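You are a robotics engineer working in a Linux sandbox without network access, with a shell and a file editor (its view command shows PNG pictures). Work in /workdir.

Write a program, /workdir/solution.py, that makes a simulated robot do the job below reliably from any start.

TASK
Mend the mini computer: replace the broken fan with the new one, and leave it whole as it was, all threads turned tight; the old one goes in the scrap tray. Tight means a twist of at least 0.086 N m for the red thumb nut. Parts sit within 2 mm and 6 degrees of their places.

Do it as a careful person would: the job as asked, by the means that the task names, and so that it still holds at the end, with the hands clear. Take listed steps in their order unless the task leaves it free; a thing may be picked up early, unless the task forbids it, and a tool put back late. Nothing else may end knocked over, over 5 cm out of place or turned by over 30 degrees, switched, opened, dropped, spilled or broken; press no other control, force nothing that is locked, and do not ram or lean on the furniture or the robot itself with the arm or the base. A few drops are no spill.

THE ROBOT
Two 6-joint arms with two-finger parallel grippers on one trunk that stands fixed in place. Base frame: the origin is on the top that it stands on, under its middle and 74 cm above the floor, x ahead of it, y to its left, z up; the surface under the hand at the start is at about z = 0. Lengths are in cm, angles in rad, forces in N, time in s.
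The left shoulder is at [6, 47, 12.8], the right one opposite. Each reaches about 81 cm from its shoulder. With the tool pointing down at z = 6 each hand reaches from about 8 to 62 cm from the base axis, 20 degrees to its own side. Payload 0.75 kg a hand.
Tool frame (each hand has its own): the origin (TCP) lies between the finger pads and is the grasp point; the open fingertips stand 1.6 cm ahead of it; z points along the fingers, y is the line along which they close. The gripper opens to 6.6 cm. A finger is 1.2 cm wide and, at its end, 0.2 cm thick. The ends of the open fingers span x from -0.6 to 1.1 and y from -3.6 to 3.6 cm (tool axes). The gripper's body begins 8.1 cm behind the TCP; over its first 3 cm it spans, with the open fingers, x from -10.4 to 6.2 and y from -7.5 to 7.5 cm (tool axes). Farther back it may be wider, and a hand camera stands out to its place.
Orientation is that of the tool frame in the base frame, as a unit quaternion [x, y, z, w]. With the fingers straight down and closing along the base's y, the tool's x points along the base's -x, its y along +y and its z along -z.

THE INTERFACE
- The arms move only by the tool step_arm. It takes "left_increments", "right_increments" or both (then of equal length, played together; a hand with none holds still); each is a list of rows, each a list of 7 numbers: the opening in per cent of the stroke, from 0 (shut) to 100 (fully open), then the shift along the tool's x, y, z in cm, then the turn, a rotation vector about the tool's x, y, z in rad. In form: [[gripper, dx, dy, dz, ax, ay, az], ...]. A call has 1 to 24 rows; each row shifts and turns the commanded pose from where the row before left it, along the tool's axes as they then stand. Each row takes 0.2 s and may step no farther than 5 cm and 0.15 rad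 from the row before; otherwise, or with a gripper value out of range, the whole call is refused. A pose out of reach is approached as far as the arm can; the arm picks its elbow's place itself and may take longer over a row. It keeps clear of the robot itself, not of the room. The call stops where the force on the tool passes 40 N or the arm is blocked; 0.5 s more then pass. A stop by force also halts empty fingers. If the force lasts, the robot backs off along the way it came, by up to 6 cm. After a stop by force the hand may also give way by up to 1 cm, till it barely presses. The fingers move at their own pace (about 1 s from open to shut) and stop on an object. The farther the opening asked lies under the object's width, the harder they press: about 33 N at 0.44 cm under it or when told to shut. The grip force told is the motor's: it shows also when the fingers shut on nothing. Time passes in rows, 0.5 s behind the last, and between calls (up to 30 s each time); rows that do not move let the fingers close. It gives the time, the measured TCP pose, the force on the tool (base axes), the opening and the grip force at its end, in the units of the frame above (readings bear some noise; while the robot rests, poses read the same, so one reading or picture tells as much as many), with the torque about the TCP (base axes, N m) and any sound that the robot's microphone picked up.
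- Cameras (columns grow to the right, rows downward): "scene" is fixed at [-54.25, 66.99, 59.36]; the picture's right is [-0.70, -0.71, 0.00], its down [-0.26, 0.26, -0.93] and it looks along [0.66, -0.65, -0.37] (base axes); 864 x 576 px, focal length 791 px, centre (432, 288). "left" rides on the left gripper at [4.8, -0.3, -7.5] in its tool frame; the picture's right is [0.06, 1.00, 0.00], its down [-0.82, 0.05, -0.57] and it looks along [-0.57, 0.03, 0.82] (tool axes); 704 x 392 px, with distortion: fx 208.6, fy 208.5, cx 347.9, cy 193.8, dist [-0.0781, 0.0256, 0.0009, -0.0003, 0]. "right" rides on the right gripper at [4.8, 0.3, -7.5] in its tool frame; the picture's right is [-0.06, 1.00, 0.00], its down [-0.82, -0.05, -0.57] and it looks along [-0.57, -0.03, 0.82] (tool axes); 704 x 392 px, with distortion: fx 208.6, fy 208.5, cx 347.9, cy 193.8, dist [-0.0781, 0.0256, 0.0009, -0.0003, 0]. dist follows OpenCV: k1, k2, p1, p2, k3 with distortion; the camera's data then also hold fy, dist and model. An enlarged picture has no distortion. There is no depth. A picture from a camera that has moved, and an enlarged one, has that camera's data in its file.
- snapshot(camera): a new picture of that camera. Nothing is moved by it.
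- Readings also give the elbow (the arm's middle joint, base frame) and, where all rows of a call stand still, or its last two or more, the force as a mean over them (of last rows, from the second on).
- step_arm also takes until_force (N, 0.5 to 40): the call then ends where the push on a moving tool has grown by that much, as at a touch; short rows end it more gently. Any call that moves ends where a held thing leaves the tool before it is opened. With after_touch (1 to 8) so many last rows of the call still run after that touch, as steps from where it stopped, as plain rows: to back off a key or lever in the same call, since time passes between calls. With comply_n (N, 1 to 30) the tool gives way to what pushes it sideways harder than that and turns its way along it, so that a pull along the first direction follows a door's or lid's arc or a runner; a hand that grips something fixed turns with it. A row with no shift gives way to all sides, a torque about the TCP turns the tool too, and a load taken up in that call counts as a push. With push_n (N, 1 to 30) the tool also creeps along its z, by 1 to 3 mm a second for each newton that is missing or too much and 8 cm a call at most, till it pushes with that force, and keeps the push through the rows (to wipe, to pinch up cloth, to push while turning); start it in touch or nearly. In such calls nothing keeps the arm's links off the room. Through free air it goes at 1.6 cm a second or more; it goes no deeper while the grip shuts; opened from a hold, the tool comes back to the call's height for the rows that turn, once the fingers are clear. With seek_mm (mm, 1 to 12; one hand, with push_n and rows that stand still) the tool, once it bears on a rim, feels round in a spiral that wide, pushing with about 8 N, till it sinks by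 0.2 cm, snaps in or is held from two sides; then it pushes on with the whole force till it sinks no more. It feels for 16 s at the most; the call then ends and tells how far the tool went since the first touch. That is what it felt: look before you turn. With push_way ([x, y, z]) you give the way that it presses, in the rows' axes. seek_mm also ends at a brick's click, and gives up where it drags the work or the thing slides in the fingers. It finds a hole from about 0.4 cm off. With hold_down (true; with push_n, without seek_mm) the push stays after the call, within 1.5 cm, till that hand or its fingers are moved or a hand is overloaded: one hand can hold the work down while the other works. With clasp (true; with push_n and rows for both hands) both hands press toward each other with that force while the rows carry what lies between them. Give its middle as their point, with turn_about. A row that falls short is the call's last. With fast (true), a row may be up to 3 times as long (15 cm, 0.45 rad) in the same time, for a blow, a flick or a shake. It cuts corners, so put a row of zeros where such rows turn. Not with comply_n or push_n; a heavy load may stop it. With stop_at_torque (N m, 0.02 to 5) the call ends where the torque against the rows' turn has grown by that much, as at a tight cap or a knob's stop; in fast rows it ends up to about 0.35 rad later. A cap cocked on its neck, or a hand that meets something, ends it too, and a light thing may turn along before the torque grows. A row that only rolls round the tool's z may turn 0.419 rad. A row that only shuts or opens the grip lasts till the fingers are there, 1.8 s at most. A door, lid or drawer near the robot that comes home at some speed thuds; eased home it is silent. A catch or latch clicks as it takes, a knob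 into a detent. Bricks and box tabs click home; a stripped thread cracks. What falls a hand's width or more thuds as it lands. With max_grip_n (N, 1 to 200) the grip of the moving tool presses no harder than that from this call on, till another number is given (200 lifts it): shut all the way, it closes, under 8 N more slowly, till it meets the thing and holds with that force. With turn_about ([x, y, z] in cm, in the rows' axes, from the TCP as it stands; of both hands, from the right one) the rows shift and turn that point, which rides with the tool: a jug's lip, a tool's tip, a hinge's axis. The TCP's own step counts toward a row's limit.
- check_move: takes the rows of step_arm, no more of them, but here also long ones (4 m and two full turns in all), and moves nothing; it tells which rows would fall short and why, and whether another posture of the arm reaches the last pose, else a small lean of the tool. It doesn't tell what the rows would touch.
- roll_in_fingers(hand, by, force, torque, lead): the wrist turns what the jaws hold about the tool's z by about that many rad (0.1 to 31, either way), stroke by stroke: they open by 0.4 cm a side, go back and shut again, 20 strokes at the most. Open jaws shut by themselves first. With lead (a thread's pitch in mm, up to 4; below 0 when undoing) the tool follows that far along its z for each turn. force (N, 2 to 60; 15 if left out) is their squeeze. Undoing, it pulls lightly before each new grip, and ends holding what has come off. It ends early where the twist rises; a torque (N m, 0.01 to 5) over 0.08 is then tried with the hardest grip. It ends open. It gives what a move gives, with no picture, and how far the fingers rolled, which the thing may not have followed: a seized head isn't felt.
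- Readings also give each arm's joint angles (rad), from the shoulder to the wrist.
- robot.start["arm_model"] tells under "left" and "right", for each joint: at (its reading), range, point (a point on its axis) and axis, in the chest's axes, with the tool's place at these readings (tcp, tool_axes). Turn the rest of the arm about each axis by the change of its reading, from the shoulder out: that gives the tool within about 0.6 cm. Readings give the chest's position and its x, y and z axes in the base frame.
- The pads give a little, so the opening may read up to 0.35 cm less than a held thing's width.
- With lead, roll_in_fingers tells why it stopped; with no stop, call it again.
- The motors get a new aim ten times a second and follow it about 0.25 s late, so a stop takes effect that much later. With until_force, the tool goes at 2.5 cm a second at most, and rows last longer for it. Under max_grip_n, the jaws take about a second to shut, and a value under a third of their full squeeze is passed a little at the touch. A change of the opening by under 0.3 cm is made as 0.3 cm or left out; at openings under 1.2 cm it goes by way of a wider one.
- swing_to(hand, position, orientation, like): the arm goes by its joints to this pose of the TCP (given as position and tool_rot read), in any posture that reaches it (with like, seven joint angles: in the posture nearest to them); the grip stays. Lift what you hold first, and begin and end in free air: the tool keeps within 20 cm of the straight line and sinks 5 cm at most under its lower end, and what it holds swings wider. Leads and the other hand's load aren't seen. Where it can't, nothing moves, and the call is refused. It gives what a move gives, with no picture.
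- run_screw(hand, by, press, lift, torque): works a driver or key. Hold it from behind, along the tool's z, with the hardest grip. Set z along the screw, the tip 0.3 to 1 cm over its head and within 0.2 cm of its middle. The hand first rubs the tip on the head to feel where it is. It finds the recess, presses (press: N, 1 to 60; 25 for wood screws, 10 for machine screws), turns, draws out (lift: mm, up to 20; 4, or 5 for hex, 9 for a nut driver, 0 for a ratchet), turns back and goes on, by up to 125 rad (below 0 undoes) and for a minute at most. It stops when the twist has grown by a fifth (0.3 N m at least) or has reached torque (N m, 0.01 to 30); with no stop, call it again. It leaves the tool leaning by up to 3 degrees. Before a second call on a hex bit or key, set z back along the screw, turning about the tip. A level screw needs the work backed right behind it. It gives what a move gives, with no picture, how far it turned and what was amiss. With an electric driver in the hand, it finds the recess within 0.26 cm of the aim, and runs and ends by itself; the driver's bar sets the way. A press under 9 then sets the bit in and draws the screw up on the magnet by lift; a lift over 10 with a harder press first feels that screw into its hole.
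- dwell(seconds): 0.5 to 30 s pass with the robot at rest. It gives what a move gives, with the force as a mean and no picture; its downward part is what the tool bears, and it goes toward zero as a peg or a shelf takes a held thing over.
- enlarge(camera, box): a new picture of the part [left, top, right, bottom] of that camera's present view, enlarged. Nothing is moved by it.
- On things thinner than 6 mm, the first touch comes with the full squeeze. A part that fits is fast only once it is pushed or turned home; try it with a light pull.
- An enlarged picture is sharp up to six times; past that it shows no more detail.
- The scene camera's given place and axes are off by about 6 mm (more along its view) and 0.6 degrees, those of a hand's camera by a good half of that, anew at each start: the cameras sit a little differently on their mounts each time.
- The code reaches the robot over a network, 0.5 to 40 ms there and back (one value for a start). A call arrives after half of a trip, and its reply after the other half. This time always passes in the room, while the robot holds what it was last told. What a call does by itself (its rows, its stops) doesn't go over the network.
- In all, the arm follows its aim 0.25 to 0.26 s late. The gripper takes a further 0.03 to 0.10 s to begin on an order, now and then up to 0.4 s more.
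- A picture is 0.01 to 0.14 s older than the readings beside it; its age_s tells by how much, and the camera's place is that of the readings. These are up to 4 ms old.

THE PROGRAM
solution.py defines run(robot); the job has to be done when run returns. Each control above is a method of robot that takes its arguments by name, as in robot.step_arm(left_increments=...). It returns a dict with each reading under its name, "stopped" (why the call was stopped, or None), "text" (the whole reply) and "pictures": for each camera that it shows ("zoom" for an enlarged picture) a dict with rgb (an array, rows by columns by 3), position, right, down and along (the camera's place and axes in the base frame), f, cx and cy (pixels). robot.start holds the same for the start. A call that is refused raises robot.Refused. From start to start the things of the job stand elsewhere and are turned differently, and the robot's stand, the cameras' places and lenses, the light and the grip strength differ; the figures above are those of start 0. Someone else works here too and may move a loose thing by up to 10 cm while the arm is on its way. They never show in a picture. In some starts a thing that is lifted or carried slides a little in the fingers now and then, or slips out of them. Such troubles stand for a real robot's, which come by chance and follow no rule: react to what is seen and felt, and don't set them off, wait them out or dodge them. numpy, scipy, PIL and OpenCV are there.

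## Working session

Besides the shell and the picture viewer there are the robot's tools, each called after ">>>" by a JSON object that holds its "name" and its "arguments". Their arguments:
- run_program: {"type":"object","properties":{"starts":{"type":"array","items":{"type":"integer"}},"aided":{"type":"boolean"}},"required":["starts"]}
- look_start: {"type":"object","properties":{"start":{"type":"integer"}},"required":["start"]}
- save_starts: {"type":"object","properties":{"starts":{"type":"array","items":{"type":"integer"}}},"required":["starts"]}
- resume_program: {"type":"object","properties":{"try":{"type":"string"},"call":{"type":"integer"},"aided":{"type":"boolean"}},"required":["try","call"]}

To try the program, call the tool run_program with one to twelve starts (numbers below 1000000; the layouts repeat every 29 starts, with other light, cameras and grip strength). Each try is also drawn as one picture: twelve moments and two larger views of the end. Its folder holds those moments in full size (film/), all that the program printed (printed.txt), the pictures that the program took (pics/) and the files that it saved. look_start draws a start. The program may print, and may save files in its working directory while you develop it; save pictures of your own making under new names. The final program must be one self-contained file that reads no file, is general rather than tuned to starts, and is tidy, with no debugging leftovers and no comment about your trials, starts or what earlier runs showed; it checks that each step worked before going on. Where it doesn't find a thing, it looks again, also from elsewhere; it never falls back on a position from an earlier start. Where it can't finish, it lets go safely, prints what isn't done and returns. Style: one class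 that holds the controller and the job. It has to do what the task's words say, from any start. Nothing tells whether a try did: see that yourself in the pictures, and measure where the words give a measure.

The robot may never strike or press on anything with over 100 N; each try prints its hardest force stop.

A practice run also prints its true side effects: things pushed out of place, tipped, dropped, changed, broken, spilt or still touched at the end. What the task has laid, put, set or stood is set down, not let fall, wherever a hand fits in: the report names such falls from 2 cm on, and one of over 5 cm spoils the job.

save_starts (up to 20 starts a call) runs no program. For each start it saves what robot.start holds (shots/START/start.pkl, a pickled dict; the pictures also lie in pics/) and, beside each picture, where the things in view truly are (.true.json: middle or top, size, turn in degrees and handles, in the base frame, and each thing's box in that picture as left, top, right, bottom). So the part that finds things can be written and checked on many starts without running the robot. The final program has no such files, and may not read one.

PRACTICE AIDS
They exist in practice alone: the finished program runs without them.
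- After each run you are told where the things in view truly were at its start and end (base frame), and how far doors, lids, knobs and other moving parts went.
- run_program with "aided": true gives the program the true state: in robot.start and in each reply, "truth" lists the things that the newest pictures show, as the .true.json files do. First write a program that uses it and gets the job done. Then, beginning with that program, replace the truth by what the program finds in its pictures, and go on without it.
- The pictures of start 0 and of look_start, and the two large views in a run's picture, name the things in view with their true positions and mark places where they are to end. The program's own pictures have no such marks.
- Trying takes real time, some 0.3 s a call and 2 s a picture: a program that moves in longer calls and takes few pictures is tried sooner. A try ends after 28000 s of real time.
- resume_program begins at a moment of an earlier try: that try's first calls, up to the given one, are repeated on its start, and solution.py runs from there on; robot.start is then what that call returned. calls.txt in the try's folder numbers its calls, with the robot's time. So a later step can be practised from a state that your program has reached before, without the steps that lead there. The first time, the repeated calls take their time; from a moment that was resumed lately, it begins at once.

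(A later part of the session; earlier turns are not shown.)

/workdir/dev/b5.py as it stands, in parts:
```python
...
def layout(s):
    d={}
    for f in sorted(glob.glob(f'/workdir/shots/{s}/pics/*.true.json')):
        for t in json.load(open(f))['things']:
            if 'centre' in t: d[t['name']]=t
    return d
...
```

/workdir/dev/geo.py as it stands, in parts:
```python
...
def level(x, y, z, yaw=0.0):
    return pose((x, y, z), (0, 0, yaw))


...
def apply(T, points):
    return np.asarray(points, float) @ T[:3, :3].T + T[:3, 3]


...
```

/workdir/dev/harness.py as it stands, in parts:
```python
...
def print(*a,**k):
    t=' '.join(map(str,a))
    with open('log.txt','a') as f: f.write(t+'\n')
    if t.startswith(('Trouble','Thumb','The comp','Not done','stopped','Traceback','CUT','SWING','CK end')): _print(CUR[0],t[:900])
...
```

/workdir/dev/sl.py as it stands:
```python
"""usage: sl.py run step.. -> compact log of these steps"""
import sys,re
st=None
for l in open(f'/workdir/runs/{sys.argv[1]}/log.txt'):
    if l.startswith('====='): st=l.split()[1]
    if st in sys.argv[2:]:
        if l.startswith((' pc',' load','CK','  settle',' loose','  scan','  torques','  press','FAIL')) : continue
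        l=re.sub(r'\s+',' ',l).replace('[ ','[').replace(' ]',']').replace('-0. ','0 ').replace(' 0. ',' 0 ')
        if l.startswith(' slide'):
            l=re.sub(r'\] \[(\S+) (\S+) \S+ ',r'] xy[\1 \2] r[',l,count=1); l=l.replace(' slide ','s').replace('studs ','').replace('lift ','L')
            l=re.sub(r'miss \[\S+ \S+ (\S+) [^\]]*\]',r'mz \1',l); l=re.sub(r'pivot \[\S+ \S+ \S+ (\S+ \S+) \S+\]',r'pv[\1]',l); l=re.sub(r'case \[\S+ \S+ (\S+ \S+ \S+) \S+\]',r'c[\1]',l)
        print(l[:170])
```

>>> {"name": "run_program", "arguments": {"starts": [30,36,39,40,44,45,46,53,56,35,34,41]}}

```text
start 30: the program ran to its end; ended at 2049 s after 965 calls; force stops 0; side effects: none; picture: runs/039_start30/film.png
truly, at the start (base frame, cm): mini computer middle [22.3, 14.4, 4.4], turned -45.0 degrees; new fan middle [40.8, 3.9, 0.8], turned 122.0 degrees; dust filter middle [22.3, 14.4, 7.0], turned -45.0 degrees; finger guard middle [22.3, 14.4, 7.5], turned -45.0 degrees; red thumb nut middle [19.4, 14.4, 8.3], turned -45.0 degrees; red thumb nut middle [25.1, 14.4, 8.3], turned -45.0 degrees; broken fan middle [22.3, 14.4, 5.9], turned -45.0 degrees; scrap tray top [27.5, -17.3, 0.4], turned -58.0 degrees; scrap tray middle [27.5, -17.3, 1.4], turned -58.0 degrees; leaflet middle [57.5, 9.4, 13.3], turned -91.0 degrees
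truly, at the end (base frame, cm): mini computer middle [21.5, 14.4, 4.4], turned -41.0 degrees; new fan middle [21.5, 14.4, 5.9], turned -41.0 degrees; dust filter middle [21.5, 14.4, 7.0], turned -41.0 degrees; finger guard middle [21.5, 14.4, 7.5], turned -41.0 degrees; red thumb nut middle [18.7, 14.2, 8.3], turned -84.0 degrees; red thumb nut middle [24.3, 14.6, 8.3], turned -77.0 degrees; broken fan middle [28.4, -16.6, 1.2], turned -58.0 degrees; scrap tray top [27.5, -17.3, 0.4], turned -58.0 degrees; scrap tray middle [27.5, -17.3, 1.4], turned -58.0 degrees
5 Trouble: the broken fan binds on the other stud
5 Trouble: the broken fan binds on the other stud
9 Thumb nut tightened to about 0.19 N m.
10 Thumb nut tightened to about 0.18 N m.
11 The computer is mended.
11 CK end call 965 t 2049.0 real 1815

start 36: the program ran to its end; ended at 2282 s after 938 calls; force stops 0; side effects: none; picture: runs/039_start36/film.png
truly, at the start (base frame, cm): mini computer middle [23.6, 2.0, 4.4], turned -94.0 degrees; new fan middle [26.8, -26.4, 0.8], turned -27.0 degrees; dust filter middle [23.6, 2.0, 7.0], turned -94.0 degrees; finger guard middle [23.6, 2.0, 7.5], turned -94.0 degrees; red thumb nut middle [21.8, 4.1, 8.3], turned -94.0 degrees; red thumb nut middle [25.5, -0.2, 8.3], turned -94.0 degrees; broken fan middle [23.6, 2.0, 5.9], turned -94.0 degrees; scrap tray top [10.6, -25.0, 0.4], turned -108.0 degrees; leaflet middle [46.5, -2.6, 13.3], turned -79.0 degrees; scrap tray middle [10.6, -25.0, 1.4], turned -108.0 degrees
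truly, at the end (base frame, cm): mini computer middle [23.4, 2.0, 4.4], turned -94.0 degrees; new fan middle [23.4, 2.1, 5.9], turned -94.0 degrees; dust filter middle [23.4, 2.0, 7.0], turned -94.0 degrees; finger guard middle [23.4, 2.0, 7.5], turned -94.0 degrees; red thumb nut middle [21.6, 4.2, 8.3], turned -128.0 degrees; red thumb nut middle [25.3, -0.1, 8.3], turned -122.0 degrees; broken fan middle [10.5, -24.8, 1.2], turned -108.0 degrees; scrap tray top [10.6, -25.0, 0.4], turned -108.0 degrees; scrap tray middle [10.6, -25.0, 1.4], turned -108.0 degrees
4 Trouble: the dust filter binds on the other stud
4 Trouble: the dust filter binds on the other stud
9 Thumb nut tightened to about 0.19 N m.
10 Thumb nut tightened to about 0.22 N m.
11 The computer is mended.
11 CK end call 938 t 2282.2 real 1887

start 39: the program ran to its end; ended at 2437 s after 1105 calls; force stops 0; side effects: none; picture: runs/039_start39/film.png
truly, at the start (base frame, cm): mini computer middle [23.7, 3.2, 4.4], turned -123.0 degrees; new fan middle [30.5, -19.7, 0.8], turned 114.0 degrees; dust filter middle [23.7, 3.2, 7.0], turned -123.0 degrees; finger guard middle [23.7, 3.2, 7.5], turned -123.0 degrees; red thumb nut middle [23.1, 6.0, 8.3], turned -123.0 degrees; red thumb nut middle [24.3, 0.4, 8.3], turned -123.0 degrees; broken fan middle [23.7, 3.2, 5.9], turned -123.0 degrees; scrap tray top [21.6, -33.3, 0.4], turned -62.0 degrees; scrap tray middle [21.6, -33.3, 1.4], turned -62.0 degrees; leaflet middle [54.0, 6.1, 13.3], turned -88.0 degrees
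truly, at the end (base frame, cm): mini computer middle [23.7, 3.2, 4.4], turned -123.0 degrees; new fan middle [23.7, 3.3, 5.9], turned -123.0 degrees; dust filter middle [23.7, 3.3, 7.0], turned -123.0 degrees; finger guard middle [23.7, 3.2, 7.5], turned -124.0 degrees; red thumb nut middle [23.1, 6.0, 8.3], turned 123.0 degrees; red thumb nut middle [24.3, 0.5, 8.3], turned -179.0 degrees; broken fan middle [22.3, -32.7, 1.2], turned 118.0 degrees; scrap tray top [21.6, -33.3, 0.4], turned -62.0 degrees; scrap tray middle [21.6, -33.3, 1.4], turned -62.0 degrees
8 CUT stopped in row 5 (left hand): the held thing left the tool; the commanded pose is now the measured one []
8 Trouble: the left arm stopped: stopped in row 5 (left hand): the held thing left the tool; the commanded pose is now the measured one
9 Trouble: a thumb nut had jammed above its seat
9 Thumb nut tightened to about 0.19 N m.
10 Thumb nut tightened to about 0.18 N m.
11 The computer is mended.
11 CK end call 1105 t 2436.7 real 2301

start 40: the program ran to its end; ended at 2783 s after 1034 calls; force stops 0; side effects: none; picture: runs/039_start40/film.png
truly, at the start (base frame, cm): mini computer middle [30.9, 0.4, 4.4], turned -136.0 degrees; new fan middle [25.0, -28.2, 0.8], turned -42.0 degrees; dust filter middle [30.9, 0.4, 7.0], turned -136.0 degrees; finger guard middle [30.9, 0.4, 7.5], turned -136.0 degrees; red thumb nut middle [30.9, 3.3, 8.3], turned -136.0 degrees; red thumb nut middle [30.8, -2.4, 8.3], turned -136.0 degrees; broken fan middle [30.9, 0.4, 5.9], turned -136.0 degrees; scrap tray top [8.6, -16.6, 0.4], turned 25.0 degrees; leaflet middle [56.6, -11.3, 13.3], turned -96.0 degrees; scrap tray middle [8.6, -16.6, 1.4], turned 25.0 degrees
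truly, at the end (base frame, cm): mini computer middle [30.7, 0.5, 4.4], turned -137.0 degrees; new fan middle [30.7, 0.5, 5.9], turned -137.0 degrees; dust filter middle [30.7, 0.5, 7.0], turned -137.0 degrees; finger guard middle [30.8, 0.5, 7.5], turned -137.0 degrees; red thumb nut middle [30.8, 3.3, 8.3], turned 161.0 degrees; red thumb nut middle [30.7, -2.3, 8.3], turned -173.0 degrees; broken fan middle [8.7, -16.2, 1.2], turned 25.0 degrees; scrap tray top [8.6, -16.6, 0.4], turned 25.0 degrees; scrap tray middle [8.6, -16.6, 1.4], turned 25.0 degrees; leaflet middle [56.6, -11.3, 13.3], turned -96.0 degrees
9 Thumb nut tightened to about 0.20 N m.
10 Trouble: the left hand does not get to its place
10 Thumb nut tightened to about 0.17 N m.
11 The computer is mended.
11 CK end call 1034 t 2783.3 real 2187

start 44: the program ran to its end; ended at 2135 s after 922 calls; force stops 0; side effects: none; picture: runs/039_start44/film.png
truly, at the start (base frame, cm): mini computer middle [28.5, 8.7, 4.4], turned -45.0 degrees; new fan middle [32.5, -10.4, 0.8], turned 98.0 degrees; dust filter middle [28.5, 8.7, 7.0], turned -45.0 degrees; finger guard middle [28.5, 8.7, 7.5], turned -45.0 degrees; red thumb nut middle [25.6, 8.7, 8.3], turned -45.0 degrees; red thumb nut middle [31.3, 8.7, 8.3], turned -45.0 degrees; broken fan middle [28.5, 8.7, 5.9], turned -45.0 degrees; scrap tray top [14.8, -12.6, 0.4], turned 139.0 degrees; leaflet middle [55.2, 2.4, 13.3], turned -90.0 degrees; scrap tray middle [14.8, -12.6, 1.4], turned 139.0 degrees
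truly, at the end (base frame, cm): mini computer middle [28.4, 8.8, 4.4], turned -45.0 degrees; new fan middle [28.4, 8.8, 5.9], turned -45.0 degrees; dust filter middle [28.4, 8.7, 7.0], turned -45.0 degrees; finger guard middle [28.5, 8.8, 7.5], turned -45.0 degrees; red thumb nut middle [25.6, 8.8, 8.3], turned -87.0 degrees; red thumb nut middle [31.3, 8.8, 8.3], turned -80.0 degrees; broken fan middle [14.8, -12.3, 1.2], turned -41.0 degrees; scrap tray top [14.8, -12.6, 0.4], turned 139.0 degrees; scrap tray middle [14.8, -12.6, 1.4], turned 139.0 degrees
9 Thumb nut tightened to about 0.17 N m.
10 Thumb nut tightened to about 0.21 N m.
11 The computer is mended.
11 CK end call 922 t 2135.0 real 1862

start 45: the program ran to its end; ended at 2044 s after 907 calls; force stops 0; side effects: none; picture: runs/039_start45/film.png
truly, at the start (base frame, cm): mini computer middle [24.4, 8.1, 4.4], turned -122.0 degrees; new fan middle [19.5, -9.1, 0.8], turned -10.0 degrees; dust filter middle [24.4, 8.1, 7.0], turned -122.0 degrees; finger guard middle [24.4, 8.1, 7.5], turned -122.0 degrees; red thumb nut middle [23.8, 10.8, 8.3], turned -122.0 degrees; red thumb nut middle [25.0, 5.3, 8.3], turned -122.0 degrees; broken fan middle [24.4, 8.1, 5.9], turned -122.0 degrees; scrap tray top [36.6, -16.5, 0.4], turned 161.0 degrees; scrap tray middle [36.6, -16.5, 1.4], turned 161.0 degrees; leaflet middle [54.8, 18.4, 13.3], turned -91.0 degrees
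truly, at the end (base frame, cm): mini computer middle [24.6, 7.7, 4.4], turned -125.0 degrees; new fan middle [24.6, 7.7, 5.9], turned -126.0 degrees; dust filter middle [24.6, 7.7, 7.0], turned -125.0 degrees; finger guard middle [24.7, 7.7, 7.5], turned -126.0 degrees; red thumb nut middle [24.1, 10.5, 8.3], turned -164.0 degrees; red thumb nut middle [25.1, 4.9, 8.3], turned -180.0 degrees; broken fan middle [37.0, -15.5, 1.2], turned -19.0 degrees; scrap tray top [36.6, -16.5, 0.4], turned 161.0 degrees; scrap tray middle [36.6, -16.5, 1.4], turned 161.0 degrees; leaflet middle [54.8, 18.4, 13.3], turned -91.0 degrees
6 Trouble: the new fan is not where it was
9 Thumb nut tightened to about 0.17 N m.
10 Thumb nut tightened to about 0.17 N m.
11 The computer is mended.
11 CK end call 907 t 2044.3 real 1753

start 46: the program ran to its end; ended at 1876 s after 897 calls; force stops 0; side effects: none; picture: runs/039_start46/film.png
truly, at the start (base frame, cm): mini computer middle [28.4, 10.9, 4.4], turned -141.0 degrees; new fan middle [25.0, -10.9, 0.8], turned -100.0 degrees; dust filter middle [28.4, 10.9, 7.0], turned -141.0 degrees; finger guard middle [28.4, 10.9, 7.5], turned -141.0 degrees; red thumb nut middle [28.8, 13.7, 8.3], turned -141.0 degrees; red thumb nut middle [28.1, 8.1, 8.3], turned -141.0 degrees; broken fan middle [28.4, 10.9, 5.9], turned -141.0 degrees; scrap tray top [12.3, -15.8, 0.4], turned -99.0 degrees; leaflet middle [54.0, -10.5, 13.3], turned -84.0 degrees; scrap tray middle [12.3, -15.8, 1.4], turned -99.0 degrees
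truly, at the end (base frame, cm): mini computer middle [28.2, 11.2, 4.4], turned -140.0 degrees; new fan middle [28.1, 11.2, 5.9], turned -141.0 degrees; dust filter middle [28.2, 11.1, 7.0], turned -141.0 degrees; finger guard middle [28.1, 11.2, 7.5], turned -140.0 degrees; red thumb nut middle [28.4, 14.0, 8.3], turned 165.0 degrees; red thumb nut middle [27.9, 8.4, 8.3], turned 119.0 degrees; broken fan middle [12.8, -14.8, 1.2], turned 82.0 degrees; scrap tray top [12.3, -15.8, 0.4], turned -99.0 degrees; scrap tray middle [12.3, -15.8, 1.4], turned -99.0 degrees; leaflet middle [54.0, -10.5, 13.3], turned -84.0 degrees
6 Trouble: the new fan is not where it was
9 Thumb nut tightened to about 0.22 N m.
10 Thumb nut tightened to about 0.20 N m.
11 The computer is mended.
11 CK end call 897 t 1876.3 real 1652

start 53: the program ran to its end; ended at 2459 s after 942 calls; force stops 0; side effects: none; picture: runs/039_start53/film.png
truly, at the start (base frame, cm): mini computer middle [16.7, 4.2, 4.4], turned -122.0 degrees; new fan middle [32.4, -7.2, 0.8], turned 52.0 degrees; dust filter middle [16.7, 4.2, 7.0], turned -122.0 degrees; finger guard middle [16.7, 4.2, 7.5], turned -122.0 degrees; red thumb nut middle [16.0, 7.0, 8.3], turned -122.0 degrees; red thumb nut middle [17.3, 1.5, 8.3], turned -122.0 degrees; broken fan middle [16.7, 4.2, 5.9], turned -122.0 degrees; scrap tray top [28.0, -25.0, 0.4], turned -72.0 degrees; scrap tray middle [28.0, -25.0, 1.4], turned -72.0 degrees; leaflet middle [53.8, -4.6, 13.3], turned -89.0 degrees
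truly, at the end (base frame, cm): mini computer middle [16.7, 3.9, 4.4], turned -121.0 degrees; new fan middle [16.7, 3.9, 5.9], turned -121.0 degrees; dust filter middle [16.7, 3.9, 7.0], turned -121.0 degrees; finger guard middle [16.8, 3.9, 7.5], turned -121.0 degrees; red thumb nut middle [16.0, 6.7, 8.3], turned -143.0 degrees; red thumb nut middle [17.4, 1.2, 8.3], turned -140.0 degrees; broken fan middle [28.6, -24.6, 1.2], turned -72.0 degrees; scrap tray top [28.0, -25.0, 0.4], turned -72.0 degrees; scrap tray middle [28.0, -25.0, 1.4], turned -72.0 degrees
4 CUT stopped in row 6 (left hand): the held thing left the tool; the commanded pose is now the measured one []
4 Trouble: the left arm stopped: stopped in row 6 (left hand): the held thing left the tool; the commanded pose is now the measured one
9 Thumb nut tightened to about 0.18 N m.
10 CUT stopped in row 6 (left hand): the held thing left the tool; the commanded pose is now the measured one []
10 Trouble: the left arm stopped: stopped in row 6 (left hand): the held thing left the tool; the commanded pose is now the measured one
10 Thumb nut tightened to about 0.18 N m.
11 The computer is mended.
11 CK end call 942 t 2459.1 real 1969

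start 56: the program ran to its end; ended at 1839 s after 896 calls; force stops 0; side effects: none; picture: runs/039_start56/film.png
truly, at the start (base frame, cm): mini computer middle [26.5, 14.3, 4.4], turned -104.0 degrees; new fan middle [30.8, -2.3, 0.8], turned -19.0 degrees; dust filter middle [26.5, 14.3, 7.0], turned -104.0 degrees; finger guard middle [26.5, 14.3, 7.5], turned -104.0 degrees; red thumb nut middle [25.0, 16.7, 8.3], turned -104.0 degrees; red thumb nut middle [28.0, 11.8, 8.3], turned -104.0 degrees; broken fan middle [26.5, 14.3, 5.9], turned -104.0 degrees; scrap tray top [23.9, -22.9, 0.4], turned -93.0 degrees; leaflet middle [52.5, -6.4, 13.3], turned -103.0 degrees; scrap tray middle [23.9, -22.9, 1.4], turned -93.0 degrees
truly, at the end (base frame, cm): mini computer middle [26.5, 14.4, 4.4], turned -104.0 degrees; new fan middle [26.5, 14.4, 5.9], turned -104.0 degrees; dust filter middle [26.5, 14.4, 7.0], turned -104.0 degrees; finger guard middle [26.5, 14.4, 7.5], turned -104.0 degrees; red thumb nut middle [25.0, 16.8, 8.3], turned -160.0 degrees; red thumb nut middle [27.9, 11.9, 8.3], turned -156.0 degrees; broken fan middle [24.1, -22.5, 1.2], turned 87.0 degrees; scrap tray top [23.9, -22.9, 0.4], turned -93.0 degrees; scrap tray middle [23.9, -22.9, 1.4], turned -93.0 degrees
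9 Thumb nut tightened to about 0.20 N m.
10 Thumb nut tightened to about 0.17 N m.
11 The computer is mended.
11 CK end call 896 t 1839.2 real 1719

start 35: the program ran to its end; ended at 2190 s after 920 calls; force stops 0; side effects: none; picture: runs/039_start35/film.png
truly, at the start (base frame, cm): mini computer middle [34.5, -0.6, 4.4], turned -98.0 degrees; new fan middle [14.4, -1.6, 0.8], turned 46.0 degrees; dust filter middle [34.5, -0.6, 7.0], turned -98.0 degrees; finger guard middle [34.5, -0.6, 7.5], turned -98.0 degrees; red thumb nut middle [32.8, 1.6, 8.3], turned -98.0 degrees; red thumb nut middle [36.3, -2.9, 8.3], turned -98.0 degrees; broken fan middle [34.5, -0.6, 5.9], turned -98.0 degrees; scrap tray top [34.8, -19.6, 0.4], turned -54.0 degrees; scrap tray middle [34.8, -19.6, 1.4], turned -54.0 degrees; leaflet middle [58.3, 7.4, 13.3], turned -81.0 degrees
truly, at the end (base frame, cm): mini computer middle [34.4, -0.8, 4.4], turned -98.0 degrees; new fan middle [34.4, -0.8, 5.9], turned -98.0 degrees; dust filter middle [34.4, -0.8, 7.0], turned -98.0 degrees; finger guard middle [34.3, -0.9, 7.5], turned -98.0 degrees; red thumb nut middle [32.7, 1.4, 8.3], turned 28.0 degrees; red thumb nut middle [36.1, -3.1, 8.3], turned -138.0 degrees; broken fan middle [34.8, -19.3, 1.2], turned 36.0 degrees; scrap tray top [34.8, -19.6, 0.4], turned -54.0 degrees; scrap tray middle [34.8, -19.6, 1.4], turned -54.0 degrees
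6 Trouble: the new fan is not where it was
9 Thumb nut tightened to about 0.19 N m.
10 Thumb nut tightened to about 0.18 N m.
11 The computer is mended.
11 CK end call 920 t 2189.7 real 1800

start 34: the program ran to its end; ended at 2103 s after 873 calls; force stops 0; side effects: none; picture: runs/039_start34/film.png
truly, at the start (base frame, cm): mini computer middle [17.4, -2.6, 4.4], turned -122.0 degrees; new fan middle [19.3, -26.1, 0.8], turned -8.0 degrees; dust filter middle [17.4, -2.6, 7.0], turned -122.0 degrees; finger guard middle [17.4, -2.6, 7.5], turned -122.0 degrees; red thumb nut middle [16.8, 0.2, 8.3], turned -122.0 degrees; red thumb nut middle [18.1, -5.3, 8.3], turned -122.0 degrees; broken fan middle [17.4, -2.6, 5.9], turned -122.0 degrees; scrap tray top [36.2, -15.3, 0.4], turned 13.0 degrees; leaflet middle [57.3, -17.6, 13.3], turned -87.0 degrees; scrap tray middle [36.2, -15.3, 1.4], turned 13.0 degrees
truly, at the end (base frame, cm): mini computer middle [17.1, -2.9, 4.4], turned -120.0 degrees; new fan middle [17.1, -2.9, 5.9], turned -120.0 degrees; dust filter middle [17.1, -2.9, 7.0], turned -122.0 degrees; finger guard middle [17.1, -2.8, 7.5], turned -122.0 degrees; red thumb nut middle [16.4, -0.1, 8.3], turned -137.0 degrees; red thumb nut middle [17.8, -5.6, 8.3], turned -180.0 degrees; broken fan middle [36.5, -15.4, 1.2], turned -167.0 degrees; scrap tray top [36.1, -15.7, 0.4], turned 13.0 degrees; scrap tray middle [36.1, -15.7, 1.4], turned 13.0 degrees; leaflet middle [57.3, -17.6, 13.3], turned -87.0 degrees
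7 Trouble: the dust filter is not home
9 Thumb nut tightened to about 0.17 N m.
10 Thumb nut tightened to about 0.18 N m.
11 The computer is mended.
11 CK end call 873 t 2103.4 real 1794

start 41: the program ran to its end; ended at 1856 s after 845 calls; force stops 0; side effects: none; picture: runs/039_start41/film.png
truly, at the start (base frame, cm): mini computer middle [20.4, 10.5, 4.4], turned -138.0 degrees; new fan middle [29.3, -13.4, 0.8], turned -34.0 degrees; dust filter middle [20.4, 10.5, 7.0], turned -138.0 degrees; finger guard middle [20.4, 10.5, 7.5], turned -138.0 degrees; red thumb nut middle [20.5, 13.3, 8.3], turned -138.0 degrees; red thumb nut middle [20.2, 7.7, 8.3], turned -138.0 degrees; broken fan middle [20.4, 10.5, 5.9], turned -138.0 degrees; scrap tray top [15.4, -16.9, 0.4], turned -91.0 degrees; leaflet middle [47.8, -7.6, 13.3], turned -97.0 degrees; scrap tray middle [15.4, -16.9, 1.4], turned -91.0 degrees
truly, at the end (base frame, cm): mini computer middle [20.4, 10.6, 4.4], turned -138.0 degrees; new fan middle [20.3, 10.5, 5.9], turned -138.0 degrees; dust filter middle [20.3, 10.6, 7.0], turned -138.0 degrees; finger guard middle [20.3, 10.5, 7.5], turned -137.0 degrees; red thumb nut middle [20.5, 13.4, 8.3], turned -177.0 degrees; red thumb nut middle [20.2, 7.7, 8.3], turned -171.0 degrees; broken fan middle [15.4, -15.6, 1.2], turned 179.0 degrees; scrap tray top [15.4, -16.9, 0.4], turned -91.0 degrees; scrap tray middle [15.4, -16.9, 1.4], turned -91.0 degrees; leaflet middle [47.8, -7.6, 13.3], turned -97.0 degrees
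4 CUT stopped in row 5 (left hand): the held thing left the tool; the commanded pose is now the measured one []
4 Trouble: the left arm stopped: stopped in row 5 (left hand): the held thing left the tool; the commanded pose is now the measured one
7 Trouble: the dust filter is not where it was
9 Thumb nut tightened to about 0.18 N m.
10 Thumb nut tightened to about 0.26 N m.
11 The computer is mended.
11 CK end call 845 t 1856.1 real 1666
```

```bash
cd /workdir; mkdir -p dev/old/v39; cp dev/{geo,things,ctl,see,job}.py dev/old/v39/; for s in 30 34 35 36 39 40 41 44 45 46 53 56; do echo -n "$s: "; grep -E "^  slide" runs/039_start$s/log.txt | awk '{if($2>m){m=$2} if(-$4>l){l=-$4} if($4>u)u=$4} END{print NR, "maxpull",m,"maxup",l,"maxdown",u}'; done; awk '/^===== 5/,/^===== 6/' runs/039_start40/log.txt | grep -E "^  (torques|slide)" | sed 's/lever/l/; s/  */ /g' | awk '/torques/{t=$0} /slide/{print $2,$4,$6,$7,t}' | cut -c1-170 | head -40
```

```text
30: 75 maxpull 31.9 maxup 20.93 maxdown 15.27
34: 65 maxpull 35.9 maxup 20.81 maxdown 15.87
35: 56 maxpull 22.0 maxup 18.68 maxdown 12.49
36: 68 maxpull 19.3 maxup 13.27 maxdown 10.34
39: 58 maxpull 20.9 maxup 13.75 maxdown 13.42
40: 63 maxpull 21.7 maxup 15.43 maxdown 20.4
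41: 53 maxpull 22.3 maxup 16.41 maxdown 12.18
44: 54 maxpull 22.6 maxup 16.24 maxdown 15.11
45: 76 maxpull 48.4 maxup 28.47 maxdown 10.61
46: 55 maxpull 16.8 maxup 12.26 maxdown 15.71
53: 57 maxpull 23.1 maxup 14.95 maxdown 16.56
56: 57 maxpull 31.6 maxup 23.38 maxdown 23.03
3.2 -1.28 [5.22 5.25]  torques [-0.1 -2.7 0.9 0.4 -0. -0. ] l [ 0. -0.5 -0.28 0.01 0.02 -0. ] [4.11, -6.05, -1.28] [0.03, -0.08, -0.02] fix [0.1 0.2 0. 0.2 0.2 0. ]
6.2 -6.74 [5.22 5.3  torques [ 0. -3.3 -1.3 0.2 0.3 0. ] l [ 0. -0.5 -0.28 0.01 0.02 0. ] [3.66, -4.92, -6.74] [-0.03, -0.06, -0.03] fix [ 0.3 0.4 0. 0.1 0.2 -0. ]
8.9 -10.22 [5.23 5.34]  torques [ 0. -4.6 -2.2 0.2 0.3 -0. ] l [ 0. -0.5 -0.28 0.01 0.02 0. ] [1.79, -2.18, -10.22] [-0.11, -0.18, -0.02] fix [0.5 0.5 0. 0.1 0.2 0. ]
10.2 -10.13 [5.46 5.55]  torques [-0. -4.9 -3.2 0.4 0.3 -0. ] l [ 0. -0.51 -0.28 0.01 0.02 0. ] [2.73, -3.45, -10.13] [-0.01, -0.11, -0.03] fix [0.6 0.3 0. 0. 0.2 0.1]
12.4 -10.23 [5.6 5.68]  torques [-0. -6.8 -2.6 0.4 0.1 -0. ] l [ 0. -0.51 -0.28 0.01 0.02 0. ] [4.62, -5.48, -10.23] [-0.03, -0.14, -0.06] fix [0.6 0.1 0. 0.1 0.2 0. ]
15.3 -13.92 [5.61 5.78]  torques [-0. -8.1 -3.7 0.5 0.3 -0. ] l [ 0. -0.5 -0.28 0.01 0.01 0. ] [3.46, -4.01, -13.92] [-0.13, -0.2, 0.0] fix [0.7 0.1 0. 0.2 0.3 0. ]
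15.9 -15.1 [5.93 6.09]  torques [ 0. -8.8 -3.4 0.4 0. 0. ] l [ 0. -0.51 -0.28 0.01 0.02 0. ] [-0.24, 2.06, -15.1] [-0.25, -0.21, -0.02] fix [ 0.7 0.1 0. 0.2 0.3 -0. ]
16.4 -13.77 [6.25 6.45]  torques [-0. -8. -5. 0.5 0.3 -0. ] l [ 0. -0.51 -0.28 0.01 0.02 0. ] [0.74, -0.57, -13.77] [-0.24, -0.18, -0.04] fix [ 0.6 -0.1 0. 0.1 0.3 0. ]
15.9 -13.9 [6.74 6.9  torques [ 0.1 -7.2 -5.8 0.1 0.4 -0. ] l [ 0. -0.51 -0.28 0.01 0.02 0. ] [0.28, 1.53, -13.9] [-0.21, -0.12, -0.07] fix [ 0.6 -0.3 0. 0. 0.1 0.1]
15.5 -11.01 [7.2 7.36]  torques [-0. -7.9 -4.3 0.3 0.1 -0. ] l [ 0. -0.51 -0.28 0.01 0.02 0. ] [2.26, -3.24, -11.01] [-0.03, -0.11, 0.03] fix [ 0.4 -0.4 0. 0.1 0.1 0.1]
15.5 -13.46 [7.6 7.75]  torques [-0. -7.5 -4.8 0.3 0.2 0. ] l [ 0. -0.51 -0.28 0.01 0.02 0. ] [0.09, 0.73, -13.46] [-0.22, -0.13, -0.06] fix [ 0.5 -0.5 0. 0.1 0.1 0. ]
17.8 -13.25 [7.71 7.86]  torques [ 0. -9.3 -4.5 0.1 0.2 -0. ] l [ 0. -0.5 -0.28 0.01 0.02 0. ] [3.01, -3.72, -13.25] [-0.06, -0.17, -0.01] fix [ 0.4 -0.5 0. 0.2 0.1 0.1]
19.0 -15.43 [7.95 8.09]  torques [ 0. -10.8 -3.6 0.4 -0. -0.1] l [ 0. -0.5 -0.28 0.01 0.02 0. ] [-0.93, 2.96, -15.43] [-0.22, -0.15, -0.04] fix [ 0.6 -0.3 0. 0.3 0.2 0.2]
21.7 -12.64 [8.01 8.17]  torques [ 0. -11.7 -5. 0.2 0.2 -0. ] l [ 0. -0.51 -0.28 0.01 0.02 0. ] [6.72, -10.37, -12.64] [-0.1, -0.1, 0.07] fix [ 0.5 -0.3 0. 0.4 0.1 0.2]
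21.5 -11.43 [8.4 8.58]  torques [ -0. -12.1 -4.2 0.4 -0. -0. ] l [ 0. -0.5 -0.28 0.01 0.02 0. ] [4.81, -6.49, -11.43] [0.0, -0.06, -0.05] fix [ 0.4 -0. 0. 0.3 0.2 0.1]
2.2 0.7 [11.28 11.74]  torques [-0. -2.8 1. -0.2 0. -0. ] l [ 0. -0.5 -0.28 0.01 0.02 0. ] [3.97, -5.51, 0.7] [0.03, 0.03, 0.02] fix [-1.3 2.7 0. -1.3 -0.4 0.1]
```

```bash
cd /workdir; awk '/^===== 5/,/^===== 6/' runs/039_start45/log.txt | grep -E "^  (torques|slide)" | sed 's/lever/l/; s/  */ /g' | awk '/torques/{t=$0} /slide/{print $2,$4,$6,$7,t}' | sed 's/torques//; s/ l \[[^]]*\]//' | cut -c1-150 | tail -19;  awk '/^===== 5/,/^===== 6/' runs/039_start45/log.txt | grep -E "^  torques" | head -1 | cut -c1-120; grep -E "^  plan" runs/039_start45/log.txt
```

```text
47.6 -26.95 [6.28 6.45]   [ -0.1 -26.9 -5.8 1. -0.8 0. ] [4.53, -7.24, -26.95] [0.1, -0.21, -0.29] fix [-1.2 2.5 0. 1.1 0.8 -0. ]
47.5 -28.47 [6.32 6.5   [ -0.1 -26.3 -6.5 0.9 -0.6 0. ] [4.76, -7.4, -28.47] [-0.09, -0.41, -0.22] fix [-1.5 2.7 0. 1. 0.7 -0. ]
47.5 -27.5 [6.52 6.64]   [ 0.1 -25.4 -7.1 0.5 -0.5 0. ] [3.55, -4.89, -27.5] [-0.19, -0.31, -0.14] fix [-1.4 2.9 0. 0.9 0.6 0.1]
47.2 -21.51 [6.64 6.76]   [ 0. -26.5 -6. 0.8 -0.6 0.1] [6.86, -10.14, -21.51] [0.26, -0.08, -0.33] fix [-1.6 3.5 0. 0.9 0.5 -0. ]
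46.9 -27.25 [6.68 6.84]   [ -0.1 -27.1 -5.4 1.3 -0.8 0. ] [5.7, -7.51, -27.25] [0.05, -0.3, -0.25] fix [-1.9 3.9 0. 0.9 0.6 -0. ]
46.8 -27.07 [6.7 6.88]   [ -0. -26.3 -6.4 1. -0.5 0. ] [6.59, -9.79, -27.07] [0.05, -0.33, -0.27] fix [-2. 4. 0. 0.8 0.5 0.1]
46.8 -26.9 [6.73 6.95]   [ -0.1 -25.4 -7.2 1.1 -0.3 -0. ] [5.6, -8.47, -26.9] [-0.04, -0.23, -0.08] fix [-2.2 4.1 0. 0.6 0.4 0.2]
46.9 -27.35 [6.94 7.1   [ 0. -23.8 -8.3 0.7 -0. 0. ] [4.98, -7.04, -27.35] [-0.25, -0.41, -0.07] fix [-2.2 4.1 0. 0.4 0.2 0.3]
46.7 -27.67 [7.11 7.27]   [ -0. -25.4 -6.5 1. -0.4 0. ] [3.88, -4.41, -27.67] [-0.26, -0.35, -0.09] fix [-2.3 4.3 0. 0.4 0.2 0.3]
46.6 -26.93 [7.34 7.46]   [ 0. -25.1 -6.5 0.9 -0.3 0. ] [5.21, -8.2, -26.93] [-0.26, -0.4, -0.02] fix [-2.4 4.7 0. 0.4 0.2 0.3]
46.4 -25.45 [7.44 7.58]   [ 0. -26. -6.4 1. -0.4 0. ] [6.41, -9.53, -25.45] [-0.1, -0.24, -0.09] fix [-2.5 4.9 0. 0.4 0.2 0.3]
46.3 -25.53 [7.53 7.67]   [ -0. -26.1 -6. 1.1 -0.4 0. ] [6.14, -8.39, -25.53] [-0.29, -0.38, -0.11] fix [-2.6 5.2 0. 0.4 0.2 0.3]
46.2 -24.75 [7.59 7.76]   [ -0. -26.4 -5.9 1. -0.4 0. ] [6.46, -9.38, -24.75] [0.01, -0.26, -0.02] fix [-2.7 5.6 0. 0.4 0.2 0.3]
46.1 -27.83 [7.7 7.84]   [ 0.1 -26. -6.1 0.7 -0.3 0. ] [5.78, -7.13, -27.83] [-0.23, -0.43, -0.05] fix [-2.8 5.8 0. 0.4 0.1 0.4]
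46.0 -24.41 [7.76 7.93]   [ -0. -26.4 -5.7 1.1 -0.5 -0. ] [6.24, -9.06, -24.41] [-0.02, -0.18, -0.05] fix [-2.9 5.9 0. 0.4 0.2 0.4]
46.0 -26.35 [7.88 8.07]   [ 0. -25.7 -5.8 0.9 -0.3 0. ] [4.51, -7.09, -26.35] [-0.23, -0.38, -0.07] fix [-3.1 6.2 0. 0.3 0.1 0.4]
45.9 -27.61 [7.98 8.17]   [ 0. -25.5 -6.7 0.8 -0.1 0. ] [5.4, -8.38, -27.61] [-0.19, -0.39, -0.07] fix [-3.2 6.3 0. 0.2 -0. 0.3]
45.9 -25.2 [8.24 8.42]   [ 0. -24.5 -6.5 0.7 -0.2 0. ] [5.32, -7.44, -25.2] [-0.15, -0.23, -0.06] fix [-3.3 6.2 0. 0.1 -0.1 0.3]
4.4 -1.64 [12.69 13.43]   [ 0. -2.6 -1.3 0.2 0. 0. ] [0.54, -0.42, -1.64] [0.07, 0.0, -0.05] fix [-7.3 9.6 0. -2.7 -1.7 0.2]
  torques [-0.  -2.8  0.4  0.2 -0.   0. ] lever [ 0.   -0.4  -0.26  0.01  0.01  0.  ] [1.99, -2.99, -4.44] [0.01, -0.11,
  plan [ 3.6 -3.6  4. ] spin 0.2 roll -0.5 gap 0.87 fixed 0.87 pull 22.9 3.14 2.09
  plan [ 3.6 -3.6  4. ] spin 0.2 roll -0.5 gap 0.87 fixed 0.87 pull 22.9 3.14 2.1
  plan [ 3.6 -3.6  4. ] spin 0.2 roll -0.5 gap 0.87 fixed 0.87 pull 22.9 3.14 2.1
```

```bash
cd /workdir; for s in 45 56 34; do awk '/^===== 5/,/^===== 6/' runs/039_start$s/log.txt | grep -E "^  (torques|slide)" | tr -d '[],' | awk '/torques/{a=$3;b=$4;l=$10; r=sqrt($15*$15+$16*$16)} /slide/{printf "%s/%s(%s,%s,r%.0f):%s ", $2,$4,a,b,r,$6} END{print "lever",l}'; echo; done; python3 - <<'E'
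__name__='x'
exec(open('/workdir/dev/b5.py').read())
out=[]
for s in range(29):
    d=layout(s); t=d['mini computer']; P=level(*t['centre'][:2],0,np.radians(t['yaw']))
    N=apply(P,[(-2,-2,0),(2,2,0)])[:,:2]
    D=np.array([[np.hypot(p[0]-6,p[1]-y) for y in(47,-47)] for p in N]); w=D.max(0).argmin()
    out.append((round(D[0,w]),s,round(D[0,1-w])))
print(sorted(out)[::-1])
E
```

```text
4.4/-4.44(-2.8,0.4,r4):5.17 8.9/-5.91(-5.3,0.1,r2):5.18 13.3/-14.25(-6.9,-1.3,r2):5.18 17.7/-15.06(-9.3,-1.6,r2):5.19 22.0/-19.42(-10.7,-3.1,r4):5.19 26.2/-18.28(-11.9,-4.9,r4):5.21 29.8/-22.05(-13.8,-5.3,r3):5.25 31.4/-22.85(-14.5,-5.7,r1):5.49 34.6/-23.56(-16.7,-5.3,r2):5.62 38.7/-22.53(-19.4,-5.1,r5):5.66 42.2/-25.09(-21.5,-5.2,r2):5.73 45.6/-24.75(-22.6,-6.5,r6):5.8 48.4/-26.17(-23.7,-7.3,r8):5.94 48.2/-28.22(-25.5,-7.6,r6):6.06 48.0/-27.86(-26.2,-6.8,r6):6.15 47.8/-27.6(-26.,-6.9,r9):6.25 47.6/-26.95(-26.9,-5.8,r9):6.28 47.5/-28.47(-26.3,-6.5,r9):6.32 47.5/-27.5(-25.4,-7.1,r6):6.52 47.2/-21.51(-26.5,-6.,r12):6.64 46.9/-27.25(-27.1,-5.4,r9):6.68 46.8/-27.07(-26.3,-6.4,r12):6.7 46.8/-26.9(-25.4,-7.2,r10):6.73 46.9/-27.35(-23.8,-8.3,r9):6.94 46.7/-27.67(-25.4,-6.5,r6):7.11 46.6/-26.93(-25.1,-6.5,r10):7.34 46.4/-25.45(-26.,-6.4,r11):7.44 46.3/-25.53(-26.1,-6.,r10):7.53 46.2/-24.75(-26.4,-5.9,r11):7.59 46.1/-27.83(-26.,-6.1,r9):7.7 46.0/-24.41(-26.4,-5.7,r11):7.76 46.0/-26.35(-25.7,-5.8,r8):7.88 45.9/-27.61(-25.5,-6.7,r10):7.98 45.9/-25.2(-24.5,-6.5,r9):8.24 4.4/-1.64(-2.6,-1.3,r1):12.69 lever -0.41

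5.3/-2.94(-3.1,0.3,r5):5.18 10.5/-6.75(-5.9,-0.,r6):5.18 15.8/-11.95(-8.1,-1.,r6):5.18 20.8/-17.22(-9.7,-2.5,r5):5.19 25.7/-17.85(-11.9,-3.3,r5):5.21 29.7/-19.63(-13.2,-4.5,r4):5.29 31.2/-21.61(-13.9,-4.8,r3):5.59 30.3/-20.39(-14.4,-3.7,r4):6.04 31.6/-23.38(-13.5,-5.7,r2):6.35 31.6/-21.98(-13.5,-5.8,r2):6.74 31.3/-22.96(-12.7,-6.6,r2):7.14 30.0/-22.32(-12.5,-6.,r1):7.66 30.7/-21.5(-13.1,-5.7,r4):8.02 6.7/-2.52(-4.,-0.7,r1):10.29 lever -0.36

3.2/-0.62(-0.5,-2.5,r5):5.19 6.4/-5.46(-2.,-3.4,r6):5.19 9.5/-8.9(-3.6,-4.1,r5):5.19 12.3/-13.23(-5.3,-4.4,r1):5.24 14.4/-12.37(-6.5,-4.7,r4):5.39 17.5/-17.59(-7.2,-6.6,r3):5.42 19.5/-18.48(-8.1,-7.3,r1):5.56 19.5/-17.82(-8.7,-6.4,r1):5.96 21.6/-17.73(-8.5,-8.8,r1):6.11 23.0/-18.6(-10.1,-7.8,r0):6.32 24.3/-19.71(-11.1,-7.7,r2):6.54 26.4/-19.02(-12.,-8.5,r1):6.68 28.1/-19.03(-13.3,-8.3,r5):6.9 29.8/-20.37(-14.2,-8.8,r1):7.07 32.2/-20.35(-15.9,-8.7,r2):7.18 33.4/-19.67(-16.6,-8.8,r7):7.44 35.9/-20.81(-18.3,-9.,r7):7.53 35.9/-20.02(-19.2,-9.5,r11):7.67 35.9/-20.37(-19.5,-9.8,r9):7.76 35.8/-19.9(-19.1,-8.7,r10):8.05 35.8/-20.25(-20.1,-9.,r10):8.13 35.7/-17.44(-20.,-8.4,r16):8.27 35.7/-19.59(-20.1,-9.3,r15):8.31 35.7/-19.16(-19.8,-9.1,r9):8.43 6.6/-4.69(-0.6,-5.2,r3):12.59 lever -0.48

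[(56, 6, 53), (50, 11, 56), (50, 8, 58), (48, 5, 48), (47, 19, 55), (47, 4, 60), (46, 28, 50), (46, 7, 54), (46, 0, 50), (44, 10, 56), (43, 15, 59), (43, 2, 56), (41, 24, 55), (41, 20, 58), (41, 3, 56), (40, 17, 65), (40, 16, 61), (39, 21, 58), (39, 18, 60), (39, 14, 58), (39, 13, 60), (37, 22, 59), (37, 12, 62), (36, 27, 67), (35, 9, 61), (35, 1, 63), (34, 25, 63), (34, 23, 62), (30, 26, 64)]
```

```bash
cd /workdir; for s in 35 30; do awk '/^===== 5/,/^===== 6/' runs/039_start$s/log.txt | grep -E "^(  torques|  slide|Trouble)" | tr -d '[],' | awk '/torques/{a=$3;b=$4;l=$10; r=sqrt($15*$15+$16*$16)} /slide/{printf "%s/%s(%s,%s,r%.0f):%s,%s ", $2,$4,a,b,r,$6,$7} /Trouble/{print "FLIP"} END{print "lever",l}'; echo; done; python3 dev/sl.py 039_start30 5 | cut -c1-120 | grep -B4 -A4 Trouble
```

```text
2.4/-8.27(-2.8,1.4,r6):5.21,5.29 4.8/-5.81(-4.1,0.6,r1):5.21,5.32 7.2/-8.34(-6.7,1.9,r1):5.21,5.31 9.6/-10.24(-8.2,1.3,r1):5.21,5.31 12.1/-12.86(-9.1,-0.2,r1):5.22,5.29 14.6/-15.38(-10.4,-1.2,r0):5.22,5.3 17.0/-17.04(-11.6,-2.1,r2):5.24,5.32 19.3/-16.29(-12.4,-3.6,r1):5.27,5.35 21.4/-17.08(-13.3,-4.6,r2):5.35,5.44 21.5/-14.83(-14.2,-3.3,r1):5.76,5.86 21.1/-18.68(-13.5,-3.9,r7):6.22,6.35 21.3/-18.02(-13.,-5.,r4):6.57,6.72 22.0/-17.5(-13.4,-5.2,r1):6.88,7.04 21.3/-17.3(-14.1,-3.3,r1):7.39,7.55 21.7/-16.66(-13.3,-5.,r3):7.73,7.88 20.2/-13.3(-14.,-2.,r4):8.39,8.54 2.9/-2.53(-4.6,4.1,r3):11.64,11.66 lever -0.56

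5.1/-4.59(-2.7,-0.3,r4):5.21,5.24 10.2/-10.63(-4.9,-1.2,r4):5.21,5.28 15.2/-11.91(-7.4,-1.7,r4):5.22,5.29 20.1/-16.9(-9.1,-3.1,r2):5.23,5.31 25.0/-17.61(-10.7,-4.5,r1):5.26,5.35 29.4/-18.67(-12.3,-5.6,r2):5.32,5.42 31.1/-19.69(-12.5,-6.6,r1):5.58,5.69 31.9/-20.93(-12.3,-7.4,r3):5.91,6.05 30.6/-19.55(-11.1,-7.9,r2):6.41,6.3 10.7/-6.96(-5.7,-1.,r5):6.44,6.57 15.3/-15.19(-6.7,-3.1,r3):6.45,6.62 20.0/-16.39(-8.5,-4.2,r2):6.46,6.62 24.2/-17.98(-9.6,-5.9,r2):6.52,6.66 27.8/-19.62(-10.7,-7.2,r4):6.6,6.77 30.6/-20.58(-11.7,-8.,r5):6.77,6.93 31.4/-19.8(-11.5,-8.6,r6):7.15,7.1 FLIP
4.4/-3.86(-2.7,-0.3,r4):7.21,7.07 8.2/-5.34(-4.6,-1.,r3):7.21,7.08 12.0/-6.62(-5.1,-3.2,r7):7.19,7.11 15.3/-7.06(-5.9,-4.8,r9):7.22,7.18 18.7/-10.1(-7.7,-5.3,r12):7.22,7.22 21.3/-11.18(-9.7,-5.3,r12):7.24,7.26 24.9/-16.82(-9.9,-7.6,r11):7.27,7.28 11.3/-5.54(-6.6,-2.1,r9):7.25,7.38 FLIP
5.0/-2.93(-2.7,-0.3,r5):7.21,7.34 10.0/-9.63(-4.7,-1.5,r4):7.22,7.35 15.1/-13.62(-6.5,-2.9,r5):7.22,7.37 19.8/-17.31(-8.3,-4.1,r3):7.24,7.39 24.1/-17.78(-10.,-5.1,r2):7.28,7.46 27.0/-18.82(-10.6,-6.3,r1):7.43,7.61 28.0/-18.6(-10.5,-7.1,r2):7.78,7.93 28.1/-18.84(-10.2,-7.5,r1):8.16,8.34 3.9/-1.13(-1.9,-0.8,r3):10.58,10.81 lever -0.36

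s24.2 L-17.98 [6.52 6.66] xy[0.1 -0.2] r[1. -1.1 -0.1] mz 3.5 pv[0.3 4.2] c[-0.2 0 -0.1] 
s27.8 L-19.62 [6.6 6.77] xy[0.2 -0.1] r[1.1 -1.3 0.1] mz 3. pv[0.3 4.1] c[-0.2 0 0] 
s30.6 L-20.58 [6.77 6.93] xy[0.4 -0.1] r[1.1 -1.2 0.1] mz 2.4 pv[0.3 4.1] c[-0.2 0.1 0] 
s31.4 L-19.8 [7.15 7.1] xy[0. -0.1] r[1.2 1.9 0.1] mz 0.7 pv[0.5 7.4] c[-0.6 0 0] 
Trouble: the broken fan binds on the other stud 
 plan [4.8 -1.2 4.] spin -0.0 roll 0 gap 1.31 fixed 1.31 pull 28.4 1.57 1.85 
 plate 134 0.98 [0. 0.2 19.7 0.6 1.6 -0.2] 
 plate 136 0.98 [0.1 0.2 19.5 0.6 1.7 -0.1] 
 shut 4.9 33.4 [18.8 -0.2 19.6] 
--
s21.3 L-11.18 [7.24 7.26] xy[0.7 0.2] r[0.6 0.3 -0.4] mz 2.4 pv[3.8 -0.2] c[1. 0.3 1.1] 
s24.9 L-16.82 [7.27 7.28] xy[1.5 0.4] r[1.1 1. -0.3] mz 3.3 pv[6.2 0] c[1.7 0.2 1.] 
 tracking 0.7946428571428571 
s11.3 L-5.54 [7.25 7.38] xy[-0.2 0.7] r[3.7 1.8 -0.6] mz 4.9 pv[10.6 -0.7] c[-0.1 0 0.4] 
Trouble: the broken fan binds on the other stud 
 plan [1.2 -4.8 4.] spin -0.0 roll 0.5 gap 1.33 fixed 1.33 pull 28.0 0.0 0.42 
 plate 156 0.98 [-0.1 0.4 21.1 3.9 2. -0.4] 
 plate 158 0.98 [-0.1 0.4 21. 4. 1.9 -0.4] 
 shut 4.9 33.0 [-12.3 -0.3 20.] 
```

```bash
cd /workdir
python3 dev/sl.py 039_start39 9 | cut -c1-200 | awk 'NR>1' | grep -v "^ shut" | tr '\n' ';' | cut -c1-2600; echo; echo; grep -B14 -A6 "^Trouble" runs/039_start40/log.txt | cut -c1-130; python3 dev/sl.py 039_start35 9 | cut -c1-250 | grep -v "^ shut" | tr '\n' ';'
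```

```text
 dipped [[0.1, -0.2, -4.4]] -1.44 ; nut [0.056 0.054 0.358] 0.96 ; nut [0.051 0.048 0.291] 0.93 ; nut [0.054 0.052 0.239] 0.89 ; nut [0.05 0.05 0.173] 0.9 ; nut [0.053 0.05 0.114] 0.91 ; nut [0.051 0.05 0.043] 0.89 ; friction 0.049 ; nut [0.049 0.049 0.04] 0.91 ; twists [0. 0.03 0.02 0.04 0.11 0.06 0.02 0.06 0.03 0.05 0.04 0.01 0.07 0.03 0.03 0 0.07 0.04 0.04 0.07 0.05 0.02 0.06 0.02 0.08 0.02 0.02 0.05 0.01 0.03 0.07] 1.44 ; nut [0.047 0.041 -0.02] 0.95 ; twists [0. 0.05 0.04 0.03 0.03 0.07 0.03 0.03 0.03 0.02 0.06 0.05 0.07 0.04 0.07 0.05 0.12 0.1 0.11 0.13 0.16 0.2] 1.46 ; nut [-0.005 0.03 0.162] 0.85 ; nut [0.059 0.037 -0.036] 0.93 ; nut [0.06 0.03 0.025] 0.89 ; nut [0.062 0.033 0.091] 0.91 ; nut [0.058 0.026 0.146] 0.86 ; nut [0.063 0.033 0.223] 0.91 ; nut [0.06 0.03 0.277] 0.94 ; nut [0.063 0.038 0.36] 0.91 ; nut [0.069 0.058 0.367] 0.88 ; pull 0.93 -2.21 ;Trouble: a thumb nut had jammed above its seat ; down [-0.9 -3.5 0.9 -0.9 0.4 -0.1] 5.3 ; dipped [[0.1, 0.2, -3.4]] -0.07 ; nut [0.045 0.057 0.346] 0.9 ; nut [0.045 0.06 0.307] 0.88 ; nut [0.052 0.061 0.256] 0.88 ; nut [0.048 0.057 0.182] 0.96 ; nut [0.049 0.057 0.121] 0.91 ; nut [0.04 0.06 0.046] 0.89 ; friction 0.073 ; nut [0.043 0.052 0.044] 0.89 ; twists [0. 0.01 0.02 0.02 0.01 -0.01 0.01 0.03 0.04 0.01 0.06 -0.02 0.05 -0.02 -0.01 0.06 0 0.03 0.04 0 0.04 0.03 0.03 0.04 0.02 0.03] 1.46 ; tracking 0.7684630738522954 ; nut [0.006 -0.018 0.033] 0.93 ; twists [0. 0.01 0.01 0.01 -0.03 0.01 0.01 0.01 0.03 0.01 0.03 0.07 0.08 0.06 0.06 0.04 0.12 0.15 0.23] 1.46 ; nut [-0.017 -0.006 0.027] 0.86 ;Thumb nut tightened to about 0.19 N m. ;


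===== 10 screw on the second nut
CK 10 call 821 t 2162.7 real 1742
 loose 272 0.97 [ 0.2 -2.5  0.3  0.1 -0.   0. ]
 loose 273 1.0 [-0.3 -0.1  0.   0.4 -0.1 -0. ]
  settle 3 [ 0.3  0.1 -0.7  0.1 -0.1 -0.1]
 loose 274 0.94 [-0.   0.3  0.1  0.2 -0.  -0. ]
  settle 1 [ 0.4  0.3  0.1 -0.   0.1 -0.1]
  shut 1.46 33.3 [ 3.3 -0.3 19.7]
 load 275 0.84 [ 0.  -0.3 -0.3  0.4  0.1 -0. ]
 pc 276 0.94 [31.234  0.411  7.844] [-135.839    0.473]
  settle 7 [ 0.9 -0.3 -1.7  0.  -0.1 -0.1]
 pc 277 0.91 [31.255  0.403  7.834] [-135.817    0.363]
 load 278 0.93 [ 0.   0.  -0.4 -0.6 -0.7  0. ]
  settle 20 [-1.4  1.3 -5.5 -0.  -0.4  0.1]
Trouble: the left hand does not get to its place
FAIL at call 869 settle:633 < put_on:1290 < screw_on:1453 < attempt:1511
CK f1 call 869 t 2349.5 real 1866
 load 279 0.91 [-0.  -0.   0.3  0.1  0.7  0. ]
  settle 2 [-0.3 -0.9 -0.4 -0.  -0.3 -0.1]
  down [ 1.3  3.3  1.1  0.8 -0.2 -0.1] 1.96
 loose 280 0.96 [ 1.3  3.   0.2 -0.1 -0.  -0. ]
===== 9 screw on the first nut ; dipped [[-0.4, -0.4, -5.9]] -0.61 ; nut [-0.07 -0.038 0.405] 0.86 ; nut [-0.053 -0.059 0.397] 0.85 ; nut [-0.056 -0.056 0.338] 0.86 ; nut [-0.053 -0.054 0.273] 0.91 ; nut [-0.055 -0.055 0.209] 0.89 ; nut [-0.054 -0.051 0.148] 0.94 ; nut [-0.053 -0.053 0.084] 0.93 ; friction 0.058 ; nut [-0.043 0.042 0.047] 0.85 ; twists [0. -0.03 0.02 -0.04 0.02 0.01 0.05 0.04 -0.01 0 0.02 0 0.02 -0.01 0.01 0.01 0 0.01 0.01 0 0.03 -0.01 0 0.01] 1.46 ; nut [-0.048 0.063 -0.016] 0.89 ; twists [0. 0.05 0.05 0.04 0.05 0.15 0.07 0.14 0.17 0.22] 1.45 ; nut [-0.074 0.053 -0.022] 0.82 ;Thumb nut tightened to about 0.19 N m. ;
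```

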